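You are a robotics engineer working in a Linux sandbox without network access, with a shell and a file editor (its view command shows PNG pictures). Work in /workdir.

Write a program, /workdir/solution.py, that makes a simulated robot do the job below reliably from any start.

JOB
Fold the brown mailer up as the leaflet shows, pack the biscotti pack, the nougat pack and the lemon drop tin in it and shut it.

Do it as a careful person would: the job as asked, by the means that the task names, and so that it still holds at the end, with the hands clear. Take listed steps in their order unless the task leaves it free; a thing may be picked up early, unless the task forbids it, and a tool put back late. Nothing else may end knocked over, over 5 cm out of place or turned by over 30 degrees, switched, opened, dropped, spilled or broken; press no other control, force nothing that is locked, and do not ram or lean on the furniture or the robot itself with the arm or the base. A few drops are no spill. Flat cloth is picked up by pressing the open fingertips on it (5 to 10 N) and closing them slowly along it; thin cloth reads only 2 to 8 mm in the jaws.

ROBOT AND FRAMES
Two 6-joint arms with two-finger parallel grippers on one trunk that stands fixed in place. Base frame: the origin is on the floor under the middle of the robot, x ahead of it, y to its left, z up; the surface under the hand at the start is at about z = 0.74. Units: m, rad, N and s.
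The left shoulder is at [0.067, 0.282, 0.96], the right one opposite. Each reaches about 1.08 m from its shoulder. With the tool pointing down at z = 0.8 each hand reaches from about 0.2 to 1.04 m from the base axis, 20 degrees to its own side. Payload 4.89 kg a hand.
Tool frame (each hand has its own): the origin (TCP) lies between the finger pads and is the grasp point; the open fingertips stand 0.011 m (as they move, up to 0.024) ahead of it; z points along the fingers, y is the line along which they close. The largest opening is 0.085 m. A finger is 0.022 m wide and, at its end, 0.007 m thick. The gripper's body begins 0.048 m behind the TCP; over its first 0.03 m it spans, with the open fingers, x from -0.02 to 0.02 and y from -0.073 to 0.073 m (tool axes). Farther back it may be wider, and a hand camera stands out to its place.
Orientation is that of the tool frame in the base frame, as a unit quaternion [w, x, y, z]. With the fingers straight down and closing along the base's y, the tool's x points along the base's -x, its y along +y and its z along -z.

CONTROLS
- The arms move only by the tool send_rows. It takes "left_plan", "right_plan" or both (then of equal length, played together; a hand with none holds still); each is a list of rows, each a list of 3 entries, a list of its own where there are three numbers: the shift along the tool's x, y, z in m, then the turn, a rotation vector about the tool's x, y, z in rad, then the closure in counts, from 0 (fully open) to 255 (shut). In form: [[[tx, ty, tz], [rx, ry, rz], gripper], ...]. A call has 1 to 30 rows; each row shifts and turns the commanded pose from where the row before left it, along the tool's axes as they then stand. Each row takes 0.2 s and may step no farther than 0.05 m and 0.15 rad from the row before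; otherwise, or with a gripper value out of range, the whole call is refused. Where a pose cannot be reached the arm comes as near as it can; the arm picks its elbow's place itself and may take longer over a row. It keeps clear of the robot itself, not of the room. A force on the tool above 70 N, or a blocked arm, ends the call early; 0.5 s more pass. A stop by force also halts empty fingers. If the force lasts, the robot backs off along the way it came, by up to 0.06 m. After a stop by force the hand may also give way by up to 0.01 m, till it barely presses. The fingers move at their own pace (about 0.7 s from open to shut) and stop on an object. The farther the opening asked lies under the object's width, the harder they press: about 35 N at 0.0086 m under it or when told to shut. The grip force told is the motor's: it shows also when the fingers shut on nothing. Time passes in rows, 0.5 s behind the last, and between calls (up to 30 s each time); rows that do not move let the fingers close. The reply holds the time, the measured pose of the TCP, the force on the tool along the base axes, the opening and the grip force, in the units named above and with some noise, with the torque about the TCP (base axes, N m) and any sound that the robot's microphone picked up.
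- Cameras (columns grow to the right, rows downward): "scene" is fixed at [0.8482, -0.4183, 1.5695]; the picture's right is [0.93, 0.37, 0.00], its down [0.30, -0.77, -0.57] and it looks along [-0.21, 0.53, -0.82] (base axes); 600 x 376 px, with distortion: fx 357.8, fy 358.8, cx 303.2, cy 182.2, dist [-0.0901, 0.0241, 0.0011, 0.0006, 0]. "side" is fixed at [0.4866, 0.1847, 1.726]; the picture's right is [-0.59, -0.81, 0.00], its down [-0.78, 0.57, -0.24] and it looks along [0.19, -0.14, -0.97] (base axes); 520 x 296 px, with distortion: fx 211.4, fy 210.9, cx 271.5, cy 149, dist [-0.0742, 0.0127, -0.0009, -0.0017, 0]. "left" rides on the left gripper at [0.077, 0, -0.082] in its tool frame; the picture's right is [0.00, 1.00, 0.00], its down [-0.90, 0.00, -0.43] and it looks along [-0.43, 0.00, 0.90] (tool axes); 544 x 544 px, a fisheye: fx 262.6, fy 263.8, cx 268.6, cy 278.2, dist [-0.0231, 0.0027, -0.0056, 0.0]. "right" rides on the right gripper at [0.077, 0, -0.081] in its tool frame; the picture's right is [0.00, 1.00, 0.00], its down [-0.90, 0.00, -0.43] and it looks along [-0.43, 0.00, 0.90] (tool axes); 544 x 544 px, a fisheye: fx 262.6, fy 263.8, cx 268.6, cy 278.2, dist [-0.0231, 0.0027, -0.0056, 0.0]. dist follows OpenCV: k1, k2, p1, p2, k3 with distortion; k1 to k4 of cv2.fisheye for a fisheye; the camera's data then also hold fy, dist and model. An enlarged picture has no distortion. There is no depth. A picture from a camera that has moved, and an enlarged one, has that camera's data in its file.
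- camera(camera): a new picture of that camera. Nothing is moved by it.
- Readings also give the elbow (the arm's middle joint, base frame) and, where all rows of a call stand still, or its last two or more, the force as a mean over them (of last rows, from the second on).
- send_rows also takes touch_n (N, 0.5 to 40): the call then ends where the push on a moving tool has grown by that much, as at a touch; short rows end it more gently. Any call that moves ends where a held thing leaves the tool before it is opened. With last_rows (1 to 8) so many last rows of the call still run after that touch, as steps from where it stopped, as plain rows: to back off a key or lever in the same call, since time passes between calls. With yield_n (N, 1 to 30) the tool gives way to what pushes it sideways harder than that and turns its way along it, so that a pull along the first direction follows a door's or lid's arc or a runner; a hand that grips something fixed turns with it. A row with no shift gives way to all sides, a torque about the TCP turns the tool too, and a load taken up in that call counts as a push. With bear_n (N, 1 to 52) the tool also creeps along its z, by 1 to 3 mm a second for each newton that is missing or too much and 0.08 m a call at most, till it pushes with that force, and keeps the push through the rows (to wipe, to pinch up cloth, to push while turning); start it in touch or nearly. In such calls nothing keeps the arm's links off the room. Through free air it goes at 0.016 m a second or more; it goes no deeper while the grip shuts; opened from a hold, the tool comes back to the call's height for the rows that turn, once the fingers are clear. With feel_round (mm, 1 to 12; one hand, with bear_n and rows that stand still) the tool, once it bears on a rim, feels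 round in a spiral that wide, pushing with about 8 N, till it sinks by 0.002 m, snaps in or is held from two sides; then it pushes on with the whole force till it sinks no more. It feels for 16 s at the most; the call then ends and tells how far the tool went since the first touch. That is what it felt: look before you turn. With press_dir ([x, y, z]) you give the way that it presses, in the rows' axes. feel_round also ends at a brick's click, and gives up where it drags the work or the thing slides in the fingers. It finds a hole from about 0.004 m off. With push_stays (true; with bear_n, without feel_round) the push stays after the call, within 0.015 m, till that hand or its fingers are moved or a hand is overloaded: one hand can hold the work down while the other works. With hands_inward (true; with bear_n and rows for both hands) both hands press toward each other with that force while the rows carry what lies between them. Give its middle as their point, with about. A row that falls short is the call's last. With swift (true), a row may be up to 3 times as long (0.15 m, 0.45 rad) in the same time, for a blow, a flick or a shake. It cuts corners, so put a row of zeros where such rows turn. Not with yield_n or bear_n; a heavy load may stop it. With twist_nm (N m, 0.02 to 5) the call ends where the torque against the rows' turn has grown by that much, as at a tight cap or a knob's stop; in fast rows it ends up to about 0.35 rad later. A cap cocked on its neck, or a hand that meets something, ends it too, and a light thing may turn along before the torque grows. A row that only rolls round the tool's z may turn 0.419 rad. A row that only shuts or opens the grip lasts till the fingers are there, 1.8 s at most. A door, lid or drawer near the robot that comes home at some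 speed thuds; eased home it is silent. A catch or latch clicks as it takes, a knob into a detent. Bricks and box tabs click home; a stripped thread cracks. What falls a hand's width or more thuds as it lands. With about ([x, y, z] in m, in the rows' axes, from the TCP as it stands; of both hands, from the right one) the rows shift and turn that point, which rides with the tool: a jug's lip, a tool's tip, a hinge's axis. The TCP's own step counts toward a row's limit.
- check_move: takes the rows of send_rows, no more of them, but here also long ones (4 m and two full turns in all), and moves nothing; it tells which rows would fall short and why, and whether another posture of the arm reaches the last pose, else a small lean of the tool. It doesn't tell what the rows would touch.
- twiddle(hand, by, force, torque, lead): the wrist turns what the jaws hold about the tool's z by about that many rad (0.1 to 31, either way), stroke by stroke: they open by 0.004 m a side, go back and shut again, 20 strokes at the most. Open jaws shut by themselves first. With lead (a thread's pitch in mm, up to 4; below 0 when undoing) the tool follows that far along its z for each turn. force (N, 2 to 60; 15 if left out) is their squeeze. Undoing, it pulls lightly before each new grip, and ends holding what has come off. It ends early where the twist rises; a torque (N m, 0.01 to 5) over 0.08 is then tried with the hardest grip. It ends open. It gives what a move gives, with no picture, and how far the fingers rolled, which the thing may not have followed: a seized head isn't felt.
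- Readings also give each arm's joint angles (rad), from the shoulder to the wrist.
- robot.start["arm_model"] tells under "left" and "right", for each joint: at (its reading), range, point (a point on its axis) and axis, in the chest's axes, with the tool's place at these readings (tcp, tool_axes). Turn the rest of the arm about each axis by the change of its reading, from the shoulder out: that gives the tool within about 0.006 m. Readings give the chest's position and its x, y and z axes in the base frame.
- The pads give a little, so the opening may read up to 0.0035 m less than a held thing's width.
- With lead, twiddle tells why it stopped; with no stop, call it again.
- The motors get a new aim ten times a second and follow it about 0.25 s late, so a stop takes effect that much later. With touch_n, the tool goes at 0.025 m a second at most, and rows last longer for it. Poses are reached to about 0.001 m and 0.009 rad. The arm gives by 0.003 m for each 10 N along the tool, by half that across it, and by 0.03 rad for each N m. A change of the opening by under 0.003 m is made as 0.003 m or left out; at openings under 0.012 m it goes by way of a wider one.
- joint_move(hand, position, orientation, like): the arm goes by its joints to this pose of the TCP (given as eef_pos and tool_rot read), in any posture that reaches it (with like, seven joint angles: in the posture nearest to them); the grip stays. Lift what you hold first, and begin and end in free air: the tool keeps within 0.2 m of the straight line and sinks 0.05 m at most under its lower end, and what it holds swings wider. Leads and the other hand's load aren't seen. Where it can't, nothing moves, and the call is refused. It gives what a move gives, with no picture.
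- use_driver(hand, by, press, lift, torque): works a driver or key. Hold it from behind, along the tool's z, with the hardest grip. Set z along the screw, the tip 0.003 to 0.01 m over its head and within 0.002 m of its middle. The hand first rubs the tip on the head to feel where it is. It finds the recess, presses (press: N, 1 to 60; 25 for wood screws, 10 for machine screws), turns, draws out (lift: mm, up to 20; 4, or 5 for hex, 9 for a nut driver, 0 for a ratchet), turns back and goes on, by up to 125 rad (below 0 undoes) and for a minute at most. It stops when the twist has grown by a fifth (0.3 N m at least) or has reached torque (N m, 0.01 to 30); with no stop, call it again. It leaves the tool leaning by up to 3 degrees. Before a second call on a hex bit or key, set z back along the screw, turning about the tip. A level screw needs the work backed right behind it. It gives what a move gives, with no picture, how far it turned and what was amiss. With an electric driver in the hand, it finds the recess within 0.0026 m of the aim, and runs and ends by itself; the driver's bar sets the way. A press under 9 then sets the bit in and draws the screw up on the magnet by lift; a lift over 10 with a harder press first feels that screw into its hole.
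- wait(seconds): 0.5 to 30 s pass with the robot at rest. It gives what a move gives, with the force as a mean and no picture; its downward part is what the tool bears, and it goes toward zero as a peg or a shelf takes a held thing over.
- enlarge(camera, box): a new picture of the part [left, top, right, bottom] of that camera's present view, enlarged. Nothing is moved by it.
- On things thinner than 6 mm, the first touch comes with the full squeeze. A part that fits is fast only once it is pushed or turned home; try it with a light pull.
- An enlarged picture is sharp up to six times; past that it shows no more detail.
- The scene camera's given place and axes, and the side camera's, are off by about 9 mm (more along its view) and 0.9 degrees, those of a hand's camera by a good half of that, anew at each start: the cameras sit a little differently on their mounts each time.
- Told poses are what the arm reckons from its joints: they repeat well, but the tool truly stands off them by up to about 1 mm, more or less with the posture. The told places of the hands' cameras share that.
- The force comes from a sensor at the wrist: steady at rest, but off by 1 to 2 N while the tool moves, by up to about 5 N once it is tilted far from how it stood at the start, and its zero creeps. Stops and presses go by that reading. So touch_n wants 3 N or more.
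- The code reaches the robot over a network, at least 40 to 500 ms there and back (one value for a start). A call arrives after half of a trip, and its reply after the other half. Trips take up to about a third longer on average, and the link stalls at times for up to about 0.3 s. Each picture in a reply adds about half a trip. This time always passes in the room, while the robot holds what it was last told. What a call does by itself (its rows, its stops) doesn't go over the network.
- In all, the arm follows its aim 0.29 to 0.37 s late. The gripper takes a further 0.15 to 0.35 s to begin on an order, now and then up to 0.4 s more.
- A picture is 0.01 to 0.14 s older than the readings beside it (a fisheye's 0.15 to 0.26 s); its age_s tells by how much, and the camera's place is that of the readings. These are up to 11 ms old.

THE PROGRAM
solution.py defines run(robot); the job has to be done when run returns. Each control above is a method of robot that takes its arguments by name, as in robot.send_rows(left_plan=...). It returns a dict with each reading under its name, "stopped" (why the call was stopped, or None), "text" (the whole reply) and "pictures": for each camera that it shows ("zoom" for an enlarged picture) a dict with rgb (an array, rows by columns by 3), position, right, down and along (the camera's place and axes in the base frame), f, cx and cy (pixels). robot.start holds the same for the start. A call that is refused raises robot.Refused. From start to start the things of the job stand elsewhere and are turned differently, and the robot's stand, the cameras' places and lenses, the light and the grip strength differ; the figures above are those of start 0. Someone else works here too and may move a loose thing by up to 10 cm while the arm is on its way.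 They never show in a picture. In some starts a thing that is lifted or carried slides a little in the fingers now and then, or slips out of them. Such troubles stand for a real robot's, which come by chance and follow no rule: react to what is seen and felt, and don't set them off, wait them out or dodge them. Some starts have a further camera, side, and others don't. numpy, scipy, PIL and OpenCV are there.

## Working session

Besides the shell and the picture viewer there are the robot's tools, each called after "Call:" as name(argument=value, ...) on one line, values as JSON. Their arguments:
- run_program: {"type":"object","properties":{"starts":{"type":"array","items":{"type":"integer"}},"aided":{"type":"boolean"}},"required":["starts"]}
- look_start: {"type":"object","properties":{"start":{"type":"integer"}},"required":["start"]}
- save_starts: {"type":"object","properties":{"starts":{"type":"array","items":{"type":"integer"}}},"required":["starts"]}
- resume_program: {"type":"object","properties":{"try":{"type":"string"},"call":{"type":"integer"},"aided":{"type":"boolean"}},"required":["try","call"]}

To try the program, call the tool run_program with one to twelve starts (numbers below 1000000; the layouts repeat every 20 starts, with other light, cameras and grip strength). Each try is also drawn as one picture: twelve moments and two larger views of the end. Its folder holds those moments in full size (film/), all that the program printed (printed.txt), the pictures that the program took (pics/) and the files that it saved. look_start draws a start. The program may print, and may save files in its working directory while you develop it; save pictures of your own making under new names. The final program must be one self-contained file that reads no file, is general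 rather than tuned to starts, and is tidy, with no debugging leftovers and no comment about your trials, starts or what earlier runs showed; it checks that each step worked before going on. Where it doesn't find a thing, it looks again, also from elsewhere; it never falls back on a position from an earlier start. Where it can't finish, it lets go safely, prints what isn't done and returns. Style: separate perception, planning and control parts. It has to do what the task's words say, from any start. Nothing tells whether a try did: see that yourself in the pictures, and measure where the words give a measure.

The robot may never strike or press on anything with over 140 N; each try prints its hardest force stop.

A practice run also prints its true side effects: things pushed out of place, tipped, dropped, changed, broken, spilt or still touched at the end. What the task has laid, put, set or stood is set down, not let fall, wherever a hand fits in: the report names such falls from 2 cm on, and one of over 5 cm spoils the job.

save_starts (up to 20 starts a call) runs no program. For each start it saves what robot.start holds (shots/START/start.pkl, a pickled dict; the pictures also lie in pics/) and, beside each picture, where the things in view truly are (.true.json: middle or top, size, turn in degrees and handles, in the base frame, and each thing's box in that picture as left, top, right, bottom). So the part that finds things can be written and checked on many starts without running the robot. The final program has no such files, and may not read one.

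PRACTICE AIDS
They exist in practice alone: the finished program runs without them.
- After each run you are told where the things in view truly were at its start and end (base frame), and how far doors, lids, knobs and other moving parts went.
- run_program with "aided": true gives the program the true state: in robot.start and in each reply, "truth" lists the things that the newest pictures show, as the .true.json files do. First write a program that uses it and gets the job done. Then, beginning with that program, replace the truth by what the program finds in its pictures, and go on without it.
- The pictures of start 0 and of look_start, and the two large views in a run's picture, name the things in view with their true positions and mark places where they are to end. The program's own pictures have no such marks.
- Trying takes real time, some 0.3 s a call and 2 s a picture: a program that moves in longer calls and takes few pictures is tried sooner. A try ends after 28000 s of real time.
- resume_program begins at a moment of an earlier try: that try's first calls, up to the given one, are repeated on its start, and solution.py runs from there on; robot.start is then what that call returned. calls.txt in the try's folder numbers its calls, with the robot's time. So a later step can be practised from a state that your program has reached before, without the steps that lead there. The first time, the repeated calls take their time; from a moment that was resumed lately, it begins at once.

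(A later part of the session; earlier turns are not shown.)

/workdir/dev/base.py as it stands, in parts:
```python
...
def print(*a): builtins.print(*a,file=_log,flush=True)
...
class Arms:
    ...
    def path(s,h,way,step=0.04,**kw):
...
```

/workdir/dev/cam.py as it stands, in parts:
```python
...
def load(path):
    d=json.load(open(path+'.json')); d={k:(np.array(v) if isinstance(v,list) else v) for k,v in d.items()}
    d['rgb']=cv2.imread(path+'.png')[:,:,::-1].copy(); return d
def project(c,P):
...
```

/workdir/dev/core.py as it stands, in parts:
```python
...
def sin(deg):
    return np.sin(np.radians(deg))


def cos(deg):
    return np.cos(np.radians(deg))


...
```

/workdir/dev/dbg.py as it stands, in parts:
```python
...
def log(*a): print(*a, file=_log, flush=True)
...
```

View /workdir/tmp/a.png

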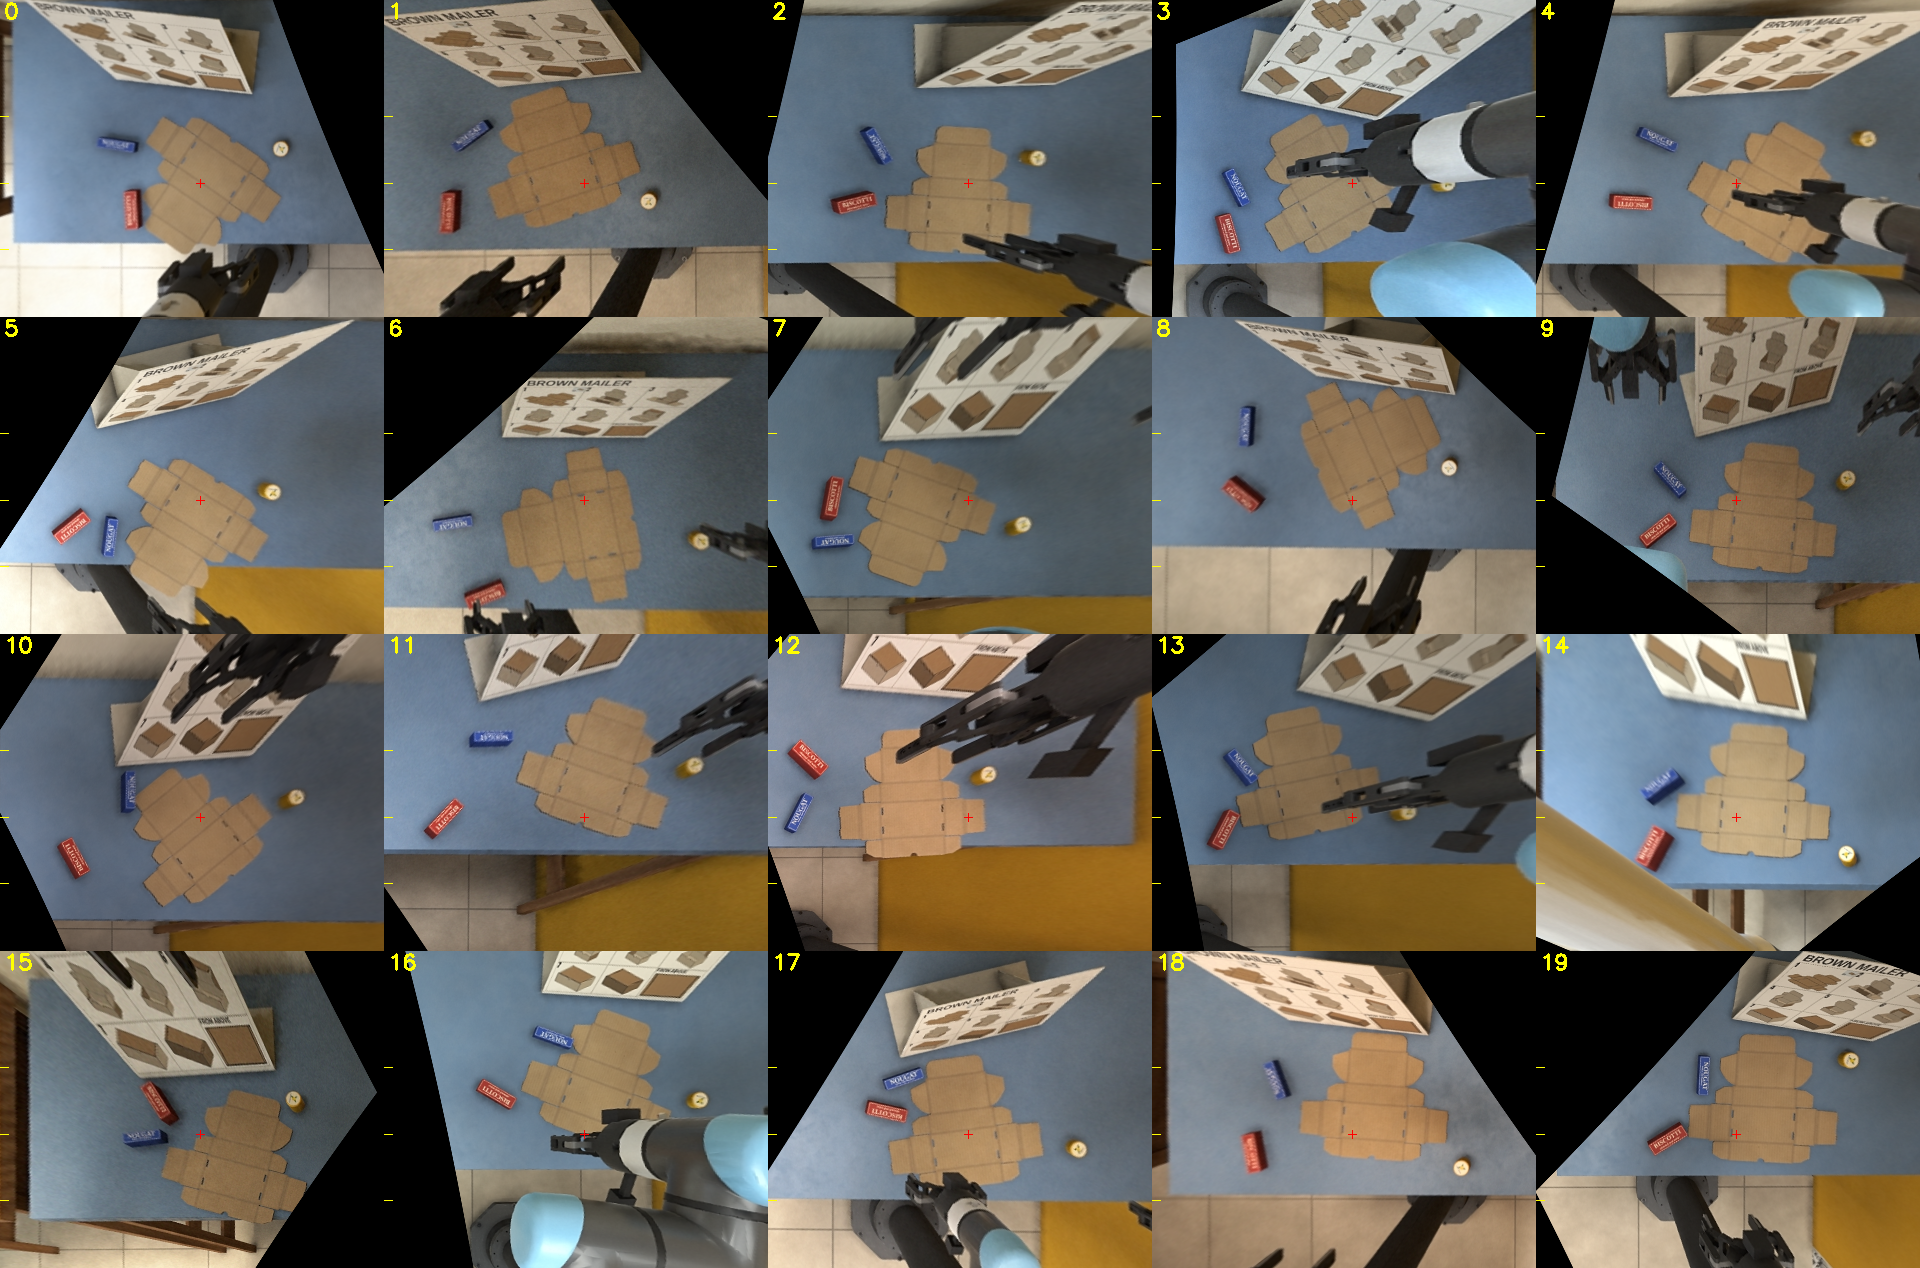

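```bash
cd /workdir; grep -l -i "drag" runs/*/solution.py | head; for r in runs/014* runs/015*; do echo $r; head -14 $r/log.txt | cut -c1-200; done; grep -n -i -A22 "def drag" runs/015*/solution.py; sed -n '/^def run/,$p' runs/015*/solution.py | head -20
```

```text
runs/014_start18/solution.py
runs/015_start18/solution.py
runs/014_start18
70 70.4
50 50.4
30 30.4
15 15.2
0 0.0
  8 held       R[160.2   0.5   2.5] w86 F[ 0.3 -2.5 11.7] LF[-0.4 -0.3  0. ] box[0. 0.] 0 | 
  9 drag       R[160.    1.4   2.2] w86 F[ 0.2  3.8 10.3] LF[-0.5 -0.2  0.1] box[-1. 10.] -2 | 
 10 drag       R[159.   -0.7   2.2] w86 F[-2.8 -2.7 12.2] LF[-0.5  0.2 -0.1] box[-1. 27.] -11 | 
 11 drag       R[160.2   1.6   2. ] w86 F[-0.5  4.   9.1] LF[-0.3 -0.3 -0.1] box[-1. 22.] -7 | 
 17 held       L[ 8.3 13.   5.6] w0 F[-3.4 -2.9 12.6] RF[-0.3  0.3 -0.2] box[0. 0.] 0 | 
 21 edge       R[ -0.3 225.3   6.5] w85 F[-0.1  3.3 -0.1] LF[-0.2 -2.3  3.1] box[ 0. -1.] 0 | 
 22 lift4      R[ -0.2 222.7  20.7] w85 F[ 0.   3.1 -0.4] LF[-0.1 -2.5  2.9] box[ 0. -3.] 0 | b=2 lid=2
 23 lift10     R[ -0.  217.7  42.5] w85 F[-0.5  2.6 -0.4] LF[ 0.  -2.7  3. ] box[-0. -5.] 0 | b=6 lid=5
 24 lift20     R[ -0.  202.5  77.3] w85 F[ 0.2  0.7 -0.5] LF[ 0.2 -1.9  2.8] box[-0. -8.] 0 | 
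runs/015_start18
  3 held       R[160.1   0.6   2.4] w86 F[ 0.9 -3.8 14.5] LF[-0.1 -0.   0.2] box[0. 0.] 0 | 
  4 drag       R[159.8   4.    2. ] w87 F[ 0.2  5.4 11.7] LF[0.  0.  0.1] box[ 0. 25.] -5 | 
 10 held       L[ 2.3 16.3  6. ] w0 F[ -2.5 -11.2  39.1] RF[-0.2  0.5  0. ] box[0. 0.] 0 | 
 12 table      R[ 25.1 -92.6   2.6] w50 F[-0.7 -0.4  0.1] LF[ -2.5 -10.8  39.1] box[0. 0.] 0 | 
 14 edge       R[ 25.7 -82.2   2.6] w52 F[  0.3 -12.4   0.2] LF[-3.4 -3.9 36.9] box[-0.  3.] 1 | 
 15 lift10     R[ 25.9 -81.   10.6] w52 F[  1.7 -12.5  -1.6] LF[-2.7 -2.2 36.5] box[-0.  3.] 1 | f=8
 16 lift22     R[ 26.  -76.4  22. ] w53 F[  1.5 -13.5  -1.1] LF[-3.3 -0.4 35.7] box[-0.  4.] 1 | f=20
 17 lift35     R[ 26.  -69.2  35.7] w53 F[  1.8 -14.3   3.2] LF[-2.9  1.  37.5] box[-0.  4.] 1 | f=35
 18 lift48     R[ 25.8 -59.2  46.3] w53 F[  2.5 -12.4   7. ] LF[-2.8  1.1 37.6] box[-0.  4.] 1 | f=50
 19 free       R[ 25.4 -75.7  65.8] w50 F[-0.3 -0.2 -0.6] LF[-2.9  0.3 38. ] box[-0.  4.] 1 | f=20
 20 before     R[  24.7 -111.8   16.5] w36 F[ 0.1 -1.7 -0.3] LF[-2.6  0.2 38.5] box[0. 0.] 0 | f=20
 21 cradled    R[ 25.  -63.8  46.9] w37 F[-0.2 -5.6 -2.7] LF[-2.7  0.1 38. ] box[0. 0.] 0 | f=56
 23 pinched    R[ 25.3 -76.   38.4] w3 F[  2.7 -14.9  15.5] LF[-2.3  1.8 36.9] box[0. 0.] 0 | f=59
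 28 to135      R[ 25.7 -25.2  31.4] w3 F[ 0.6  6.1 10.4] LF[ 0.  -0.1 -0.4] box[ 0. -1.] 0 | f=135
def run(robot):
    S = spy(robot); A = Arms(S); B = S.frame()
    hold(A, RIGHT, B, (160, 0), axes(-Z, X), 14, OPEN); show(A, B, 'held', RIGHT)
    rel = (B.local(A.aim[RIGHT].p), B.R.T @ A.aim[RIGHT].R)
    F = Frame(B.origin + [-55, 0, 0], -90)
    A.bear(RIGHT, F.point(rel[0]) - A.aim[RIGHT].p, -Z, 14, 8); show(A, F, 'drag', RIGHT)
    let_go(A, RIGHT); B = S.frame(); S.snap('side')
    hold(A, LEFT, B, (-5, 12), axes(leaning([-1, 0.6, 0], 42), [-1, -1, 0]), 38); show(A, B, 'held', LEFT)
    front = Crease([25, -HALF_Y, CARD / 2], -Y)
    prise(A, RIGHT, B, front, WALL, 15, X, (10, 22, 35, 48), 50)
    show(A, B, 'free', RIGHT); B = S.frame()
    s = cradle(B, front, WALL, 19, 58, X, 36)
    A.arrive(RIGHT, [s.shifted(B.R @ [0, -25, 50]), s.shifted(B.R @ [0, -25, 0])]); show(A, B, 'before', RIGHT)
    A.go(RIGHT, [cradle(B, front, WALL, d, 58, X, 36) for d in (19, 30, 40, 50, 58)], step=6); show(A, B, 'cradled', RIGHT)
    A.go(RIGHT, pinch(B, front, 58, 36, X), step=3); A.grip(RIGHT, 0); show(A, B, 'pinched', RIGHT); S.snap()
    let_go(A, LEFT); A.go(LEFT, B.pose([-200, 0, 200], axes(-Z, -Y)))
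    def swing(a, b):
        A.go(RIGHT, [pinch(B, front, d, 36, X) for d in np.linspace(a, b, int(abs(b - a) / 7) + 2)[1:]]); show(A, B, f'to{b}', RIGHT)
    def rest(d):
        A.grip(RIGHT, 45); S.wait(seconds=1); show(A, B, 'rest', RIGHT); A.grip(RIGHT, 0)
```

```bash
cd /workdir; python3 - <<'E'
import pickle,numpy as np
np.set_printoptions(precision=3,suppress=True,linewidth=200)
d=pickle.load(open('shots/18/start.pkl','rb'))
print(d.keys()); print(d['arm_model'])
for s in range(20):
    d=pickle.load(open(f'shots/{s}/start.pkl','rb'))
    print(s,d['left_eef_pos'],d['right_eef_pos'],d['chest position'],list(d['pictures']), np.array(d['pictures']['scene']['position']), np.array(d['pictures']['side']['position']) if 'side' in d['pictures'] else '',d['pictures']['scene']['rgb'].shape[:2],round(d['pictures']['scene']['f']))
E
```

```text
dict_keys(['stopped', 'text', 'time', 'left_eef_pos', 'left_tool_rot', 'left_contact_force', 'left_ft_torque', 'left_opening', 'left_finger_force', 'left_joint angles', 'left_elbow', 'right_eef_pos', 'right_tool_rot', 'right_contact_force', 'right_ft_torque', 'right_opening', 'right_finger_force', 'right_joint angles', 'right_elbow', 'chest position', 'chest axes', 'pictures', 'arm_model'])
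{'left': {'at': [0.17139, 0.16895, 0.0, 1.61268, 1.78181, 1.57062, 0.17122], 'range': [[-2.96706, 2.96706], [-1.65806, 1.95477], [0.0, 0.0], [0.03491, 2.86234], [-1.15192, 4.76475], [-2.96706, 2.96706], [-3.05433, 3.05433]], 'point': [[0.06, 0.42, 0.0], [0.0365, 0.284, 0.0], [0.0365, 0.284, 0.0], [0.1293, 0.4009, 0.4189], [0.5069, 0.3355, 0.3368], [0.4853, 0.2104, 0.3368], [0.5838, 0.1933, 0.2368]], 'axis': [[0.0, 0.0, -1.0], [0.1706, 0.9853, 0.0], [0.0, 0.0, 0.0], [0.1706, 0.9853, 0.0], [-0.1706, -0.9853, 0.0], [0.9853, -0.1706, 0.0], [0.0, 0.0002, 1.0]], 'slides': [False, False, False, False, False, False, False], 'tcp': [0.5838, 0.1933, 0.0948], 'tool_axes': [[-1.0, 0.0002, 0.0], [0.0002, 1.0, -0.0002], [0.0, -0.0002, -1.0]]}, 'right': {'at': [0.21188, 0.05445, 0.0, 1.67744, 1.73119, 1.57132, 0.21241], 'range': [[-2.96706, 2.96706], [-1.65806, 1.95477], [0.0, 0.0], [0.03491, 2.86234], [-1.15192, 4.76475], [-2.96706, 2.96706], [-3.05433, 3.05433]], 'point': [[0.06, -0.42, 0.0], [0.031, -0.2851, 0.0], [0.031, -0.2851, 0.0], [0.0812, -0.4083, 0.4244], [0.4595, -0.3269, 0.3615], [0.4328, -0.2028, 0.3615], [0.5305, -0.1818, 0.2614]], 'axis': [[0.0, 0.0, 1.0], [-0.2102, 0.9776, 0.0], [0.0, 0.0, 0.0], [-0.2102, 0.9776, 0.0], [0.2102, -0.9776, 0.0], [-0.9777, -0.2102, 0.0007], [-0.0005, -0.0007, -1.0]], 'slides': [False, False, False, False, False, False, False], 'tcp': [0.5304, -0.1819, 0.1194], 'tool_axes': [[-1.0, 0.0005, 0.0005], [0.0005, 1.0, -0.0007], [-0.0005, -0.0007, -1.0]]}}
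0 [0.6657, 0.3167, 1.0594] [0.5585, -0.2051, 1.07] [0.0001, -0.0001, 0.9601] ['scene', 'right', 'left', 'side'] [ 0.848 -0.418  1.569] [0.487 0.185 1.726] (376, 600) 358
1 [0.6528, 0.4566, 1.0062] [0.5853, -0.098, 1.0469] [0.0001, 0.0002, 0.9601] ['scene', 'right', 'left', 'side'] [ 0.938 -0.456  1.534] [0.398 0.255 1.782] (376, 600) 360
2 [0.5492, 0.3038, 0.9846] [0.5299, -0.1846, 0.9764] [-0.0001, -0.0, 0.96] ['scene', 'right', 'left', 'side'] [0.818 1.157 1.528] [0.327 0.059 1.777] (376, 600) 476
3 [0.5847, 0.4143, 1.0772] [0.5975, -0.1367, 1.0653] [-0.0, 0.0, 0.9601] ['scene', 'right', 'left', 'side'] [0.514 0.81  1.509] [0.304 0.132 1.822] (376, 600) 468
4 [0.6362, 0.2113, 1.0002] [0.671, -0.2224, 0.9841] [-0.0, -0.0, 0.9599] ['scene', 'right', 'left', 'side'] [0.806 0.965 1.654] [0.271 0.058 1.757] (376, 600) 476
5 [0.5174, 0.2916, 1.0116] [0.6651, -0.157, 1.0239] [-0.0001, -0.0, 0.9602] ['scene', 'right', 'left', 'side'] [0.906 0.663 1.479] [ 0.492 -0.009  1.751] (376, 600) 419
6 [0.5316, 0.3077, 1.0445] [0.6615, -0.1487, 1.004] [-0.0, 0.0, 0.96] ['scene', 'right', 'left', 'side'] [0.911 0.396 1.588] [ 0.281 -0.058  1.761] (376, 600) 359
7 [0.5476, 0.5092, 1.0661] [0.5601, 0.0083, 0.9952] [0.0001, 0.0001, 0.96] ['scene', 'right', 'left', 'side'] [0.171 0.84  1.325] [0.251 0.256 1.726] (376, 600) 440
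8 [0.5944, 0.2756, 1.0595] [0.6473, -0.2413, 1.0547] [-0.0001, -0.0001, 0.9599] ['scene', 'right', 'left', 'side'] [ 1.099 -0.452  1.525] [0.29  0.015 2.091] (376, 600) 337
9 [0.6165, 0.2802, 1.0538] [0.6187, -0.2489, 0.9805] [-0.0, -0.0, 0.9601] ['scene', 'right', 'left', 'side'] [0.12  0.235 1.556] [ 0.208 -0.283  2.016] (376, 600) 443
10 [0.6186, 0.305, 1.0092] [0.6087, -0.1937, 1.0397] [-0.0002, 0.0, 0.9601] ['scene', 'right', 'left', 'side'] [0.185 0.744 1.342] [0.352 0.14  1.775] (376, 600) 399
11 [0.5115, 0.2297, 1.0534] [0.636, -0.1872, 1.0415] [0.0, 0.0001, 0.9601] ['scene', 'right', 'left', 'side'] [0.06  0.99  1.513] [0.573 0.103 1.816] (376, 600) 476
12 [0.5941, 0.4682, 1.0194] [0.5934, -0.0642, 1.0173] [0.0, -0.0001, 0.9599] ['scene', 'right', 'left', 'side'] [0.382 0.901 1.313] [0.357 0.258 1.687] (376, 600) 442
13 [0.5572, 0.3171, 0.9789] [0.5584, -0.0501, 1.0521] [0.0, 0.0002, 0.9599] ['scene', 'right', 'left', 'side'] [0.437 0.879 1.349] [0.3   0.083 1.75 ] (376, 600) 460
14 [0.6461, 0.2512, 0.9913] [0.6055, -0.2901, 1.0718] [0.0, -0.0001, 0.9599] ['scene', 'right', 'left', 'side'] [-0.032 -0.556  1.341] [ 0.407 -0.061  1.799] (376, 600) 476
15 [0.5664, 0.2022, 0.9926] [0.5569, -0.3058, 1.0698] [0.0001, -0.0001, 0.9599] ['scene', 'right', 'left', 'side'] [ 0.126 -0.649  1.31 ] [ 0.277 -0.031  1.7  ] (376, 600) 476
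16 [0.6097, 0.2022, 1.0751] [0.6656, -0.2271, 1.0422] [0.0001, -0.0001, 0.9601] ['scene', 'right', 'left', 'side'] [0.637 0.497 1.597] [ 0.57  -0.122  1.744] (376, 600) 394
17 [0.6066, 0.2579, 1.038] [0.5671, -0.1925, 1.0712] [0.0001, 0.0, 0.9598] ['scene', 'right', 'left', 'side'] [1.008 0.615 1.917] [0.269 0.023 1.733] (376, 600) 476
18 [0.5837, 0.1933, 1.0548] [0.5304, -0.1821, 1.0794] [0.0001, -0.0001, 0.9599] ['scene', 'right', 'left', 'side'] [ 0.932 -0.607  1.513] [0.378 0.021 1.782] (376, 600) 396
19 [0.5382, 0.1566, 1.0192] [0.6793, -0.3697, 1.0267] [-0.0001, -0.0001, 0.9603] ['scene', 'right', 'left', 'side'] [0.972 0.405 1.576] [ 0.274 -0.033  1.713] (376, 600) 460
```

```bash
cd /workdir; python3 - <<'E'
import cv2,numpy as np
r=[np.hstack([cv2.resize(cv2.imread(f'shots/{s}/pics/000_{c}.png'),(400,400),interpolation=cv2.INTER_AREA) for s in (0,7,10,14)]) for c in ('left','right')]
cv2.imwrite('tmp/a.png',np.vstack(r))
E
cat shots/0/pics/000_left.json; cat runs/049_start18/pics/338_zoom.json; python3 - <<'E'
import pickle
d=pickle.load(open('/workdir/shots/0/start.pkl','rb'))
for k,v in d['pictures'].items(): print(k,[a for a in v])
import json,glob
names=set()
for f in glob.glob('/workdir/shots/*/pics/*.true.json'):
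    for t in json.load(open(f))['things']:
        if 'mailer' not in t['name']: names.add(t['name'])
print(names)
E
```

```text
{"position": [0.5895, 0.3156, 1.1407], "right": [0.0015, 1.0, -0.0005], "down": [0.9019, -0.0012, 0.4319], "along": [0.4319, -0.0011, -0.9019], "f": 262.6, "cx": 268.6, "cy": 278.2, "fy": 263.8, "dist": [-0.0231, 0.0027, -0.0056, 0.0], "model": "fisheye", "age_s": 0.215}{"position": [0.9318, -0.607, 1.5131], "right": [0.8284, 0.5601, 0.0], "down": [0.3906, -0.5777, -0.7168], "along": [-0.4015, 0.5938, -0.6973], "f": 959.0, "cx": 273.2, "cy": 112.6, "age_s": 0.093}scene ['position', 'right', 'down', 'along', 'f', 'cx', 'cy', 'fy', 'dist', 'model', 'age_s', 'rgb']
right ['position', 'right', 'down', 'along', 'f', 'cx', 'cy', 'fy', 'dist', 'model', 'age_s', 'rgb']
left ['position', 'right', 'down', 'along', 'f', 'cx', 'cy', 'fy', 'dist', 'model', 'age_s', 'rgb']
side ['position', 'right', 'down', 'along', 'f', 'cx', 'cy', 'fy', 'dist', 'model', 'age_s', 'rgb']
{'leaflet', 'nougat pack', 'biscotti pack', 'lemon drop tin'}
```

View /workdir/tmp/a.png

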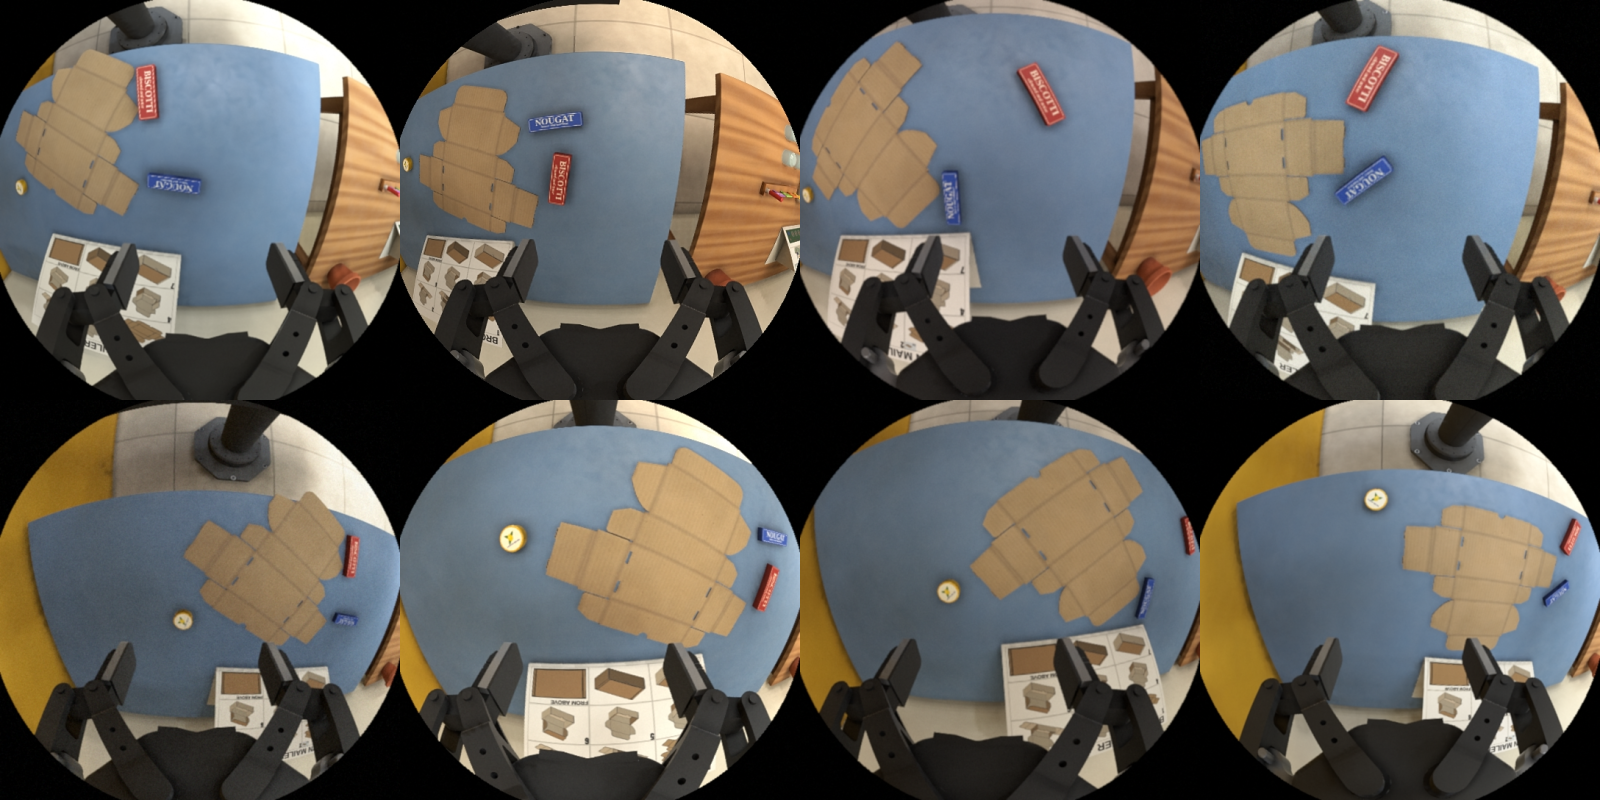

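```bash
cd /workdir; cat > tmp/col.py <<'E'
import sys,json,glob; sys.path.insert(0,'dev'); from cam import *
np.set_printoptions(precision=2,suppress=True,linewidth=200)
rng=np.random.default_rng(0); S={}
def lc(p): p=p.astype(float)+4; return np.stack([np.log(p[...,0]/p[...,2]),np.log(p[...,1]**2/p[...,0]/p[...,2])/2,np.log(p.mean(-1))],-1)
for s in range(20):
    T={}
    for f in glob.glob(f'shots/{s}/pics/*.true.json'):
        for t in json.load(open(f))['things']: T[t['name']]=t
    if s<2: print(T.get('leaflet'))
    for cam in ('left','right','scene','side'):
        c=load(f'shots/{s}/pics/000_{cam}'); im=cv2.GaussianBlur(c['rgb'],(0,0),0.8); H,W=im.shape[:2]
        def samp(P):
            uv=project(c,P).round().astype(int); ok=(uv>=0).all(1)&(uv[:,0]<W)&(uv[:,1]<H); return lc(im[uv[ok,1],uv[ok,0]])
        P=np.c_[rng.uniform(.5,.78,3000),rng.uniform(-.45,.5,3000),np.full(3000,.74)]; a=samp(P); a=a[a[:,0]<-0.15]; t=np.median(a,0)
        S.setdefault(('tableabs',cam),[]).append(t[None]); S.setdefault(('table',cam),[]).append(a-t)
        for n,k in (('brown mailer',.8),('biscotti pack',.6),('nougat pack',.6),('lemon drop tin',.5)):
            if n not in T or (cam=='right' and 'pack' in n) or (cam=='left' and 'tin' in n): continue
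            o=T[n]; y=np.radians(o['yaw']); q=rng.uniform(-.5,.5,(200,2))*o['size'][:2]*k
            P=np.c_[o['centre'][0]+q[:,0]*np.cos(y)-q[:,1]*np.sin(y),o['centre'][1]+q[:,0]*np.sin(y)+q[:,1]*np.cos(y),np.full(200,o['foot_top_z'][1])]
            S.setdefault((n,cam),[]).append(samp(P)-t)
img=np.zeros((700,1400,3),np.uint8)
col={'table':(255,200,120),'brown mailer':(60,140,200),'biscotti pack':(0,0,255),'nougat pack':(255,0,80),'lemon drop tin':(0,255,255)}
for (n,cam),v in sorted(S.items()):
    v=np.vstack(v); print(n[:9].ljust(9),cam.ljust(5),*[np.percentile(v[:,i],[3,50,97]) for i in range(3)])
    if n in col and cam in('left','right'):
        for p in v[::3]: cv2.circle(img,(int(400+p[0]*400),int(350-p[1]*400)),1,col[n],-1)
cv2.imwrite('tmp/a.png',cv2.resize(img,None,fx=.6,fy=.6,interpolation=cv2.INTER_AREA))
E
python3 tmp/col.py
```

```text
None
None
biscotti  left  [0.7  1.01 1.48] [-0.38 -0.21 -0.07] [-0.25  0.11  0.48]
biscotti  scene [0.02 0.97 1.43] [-0.4  -0.21 -0.01] [-1.    0.03  0.37]
biscotti  side  [0.56 0.98 1.23] [-0.3  -0.21 -0.04] [-1.04  0.08  0.34]
brown mai left  [0.76 0.81 1.13] [0.04 0.06 0.18] [0.04 0.15 0.4 ]
brown mai right [0.72 0.78 0.82] [0.04 0.06 0.07] [0.04 0.15 0.31]
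brown mai scene [0.63 0.8  0.85] [0.02 0.05 0.07] [-0.37  0.14  0.28]
brown mai side  [0.75 0.81 1.01] [0.04 0.05 0.16] [-0.02  0.16  0.32]
lemon dro right [0.39 0.59 1.58] [0.03 0.08 0.46] [-0.01  0.37  0.66]
lemon dro scene [0.05 0.55 1.26] [-0.01  0.05  0.28] [-0.4   0.27  0.66]
lemon dro side  [0.2  0.64 1.01] [0.   0.07 0.22] [-0.68  0.34  0.59]
nougat pa left  [-0.46 -0.09  0.21] [-0.16 -0.09  0.02] [-0.21  0.11  0.49]
nougat pa scene [-0.52 -0.1   0.05] [-0.16 -0.09 -0.  ] [-0.63 -0.01  0.36]
nougat pa side  [-0.3  -0.09  0.05] [-0.13 -0.09 -0.  ] [-0.35  0.06  0.3 ]
table     left  [-0.06  0.    0.11] [-0.02  0.    0.01] [-0.28  0.    0.29]
table     right [-0.07  0.    0.08] [-0.03  0.    0.01] [-0.3   0.    0.32]
table     scene [-0.09  0.    0.1 ] [-0.03  0.    0.01] [-0.29  0.    0.31]
table     side  [-0.14  0.    0.09] [-0.04  0.    0.07] [-0.29  0.    0.47]
tableabs  left  [-0.38 -0.28 -0.18] [-0.06  0.01  0.03] [4.36 4.74 5.  ]
tableabs  right [-0.34 -0.24 -0.17] [-0.    0.01  0.03] [4.6  4.88 5.05]
tableabs  scene [-0.41 -0.25 -0.16] [-0.02  0.01  0.03] [4.52 4.76 4.94]
tableabs  side  [-0.35 -0.26 -0.19] [-0.05  0.01  0.03] [4.48 4.73 4.87]
```

```bash
cd /workdir; python3 - <<'E'
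import cv2,numpy as np,json,glob,pickle
im=cv2.imread('shots/0/pics/000_left.png')[:,:,::-1]
for n,(u,v) in dict(table=(330,200),card=(130,170),red=(207,100),nou=(265,245),hand=(270,500),leaf=(150,325),floor=(330,40)).items(): print(n,im[v-1:v+2,u-1:u+2].reshape(-1,3).mean(0).round())
d=pickle.load(open('shots/0/start.pkl','rb')); print(d['pictures']['left']['rgb'][200,330], d['pictures']['left']['rgb'].dtype)
for f in sorted(glob.glob('shots/*/pics/*.true.json')):
    for t in json.load(open(f))['things']:
        if t['name']=='leaflet': print(f.split('/')[1],t['centre'],t['size'],t['yaw'],end=' | ')
ims=[]
for s,c,b in ((0,'left',(160,70,300,280)),(10,'left',(130,180,270,390)),(7,'right',(100,100,240,310))):
    a=cv2.imread(f'shots/{s}/pics/000_{c}.png')[b[1]:b[3],b[0]:b[2]]; ims.append(cv2.resize(a,None,fx=3,fy=3,interpolation=cv2.INTER_NEAREST))
cv2.imwrite('tmp/a.png',np.hstack(ims))
E
```

```text
table [117. 144. 169.]
card [170. 146. 111.]
red [210. 124. 116.]
nou [ 73.  87. 135.]
hand [43. 41. 38.]
leaf [ 78.  95. 114.]
floor [251. 244. 222.]
[116 144 169] uint8
6 [0.909, 0.05, 0.873] [0.42, 0.193, 0.265] -90.0 | 6 [0.909, 0.05, 0.873] [0.42, 0.193, 0.265] -90.0 | 6 [0.909, 0.05, 0.873] [0.42, 0.193, 0.265] -90.0 | 6 [0.909, 0.05, 0.873] [0.42, 0.193, 0.265] -90.0 | 7 [0.882, 0.062, 0.873] [0.42, 0.193, 0.265] -87.0 | 7 [0.882, 0.062, 0.873] [0.42, 0.193, 0.265] -87.0 | 7 [0.882, 0.062, 0.873] [0.42, 0.193, 0.265] -87.0 | 7 [0.882, 0.062, 0.873] [0.42, 0.193, 0.265] -87.0 | 
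```

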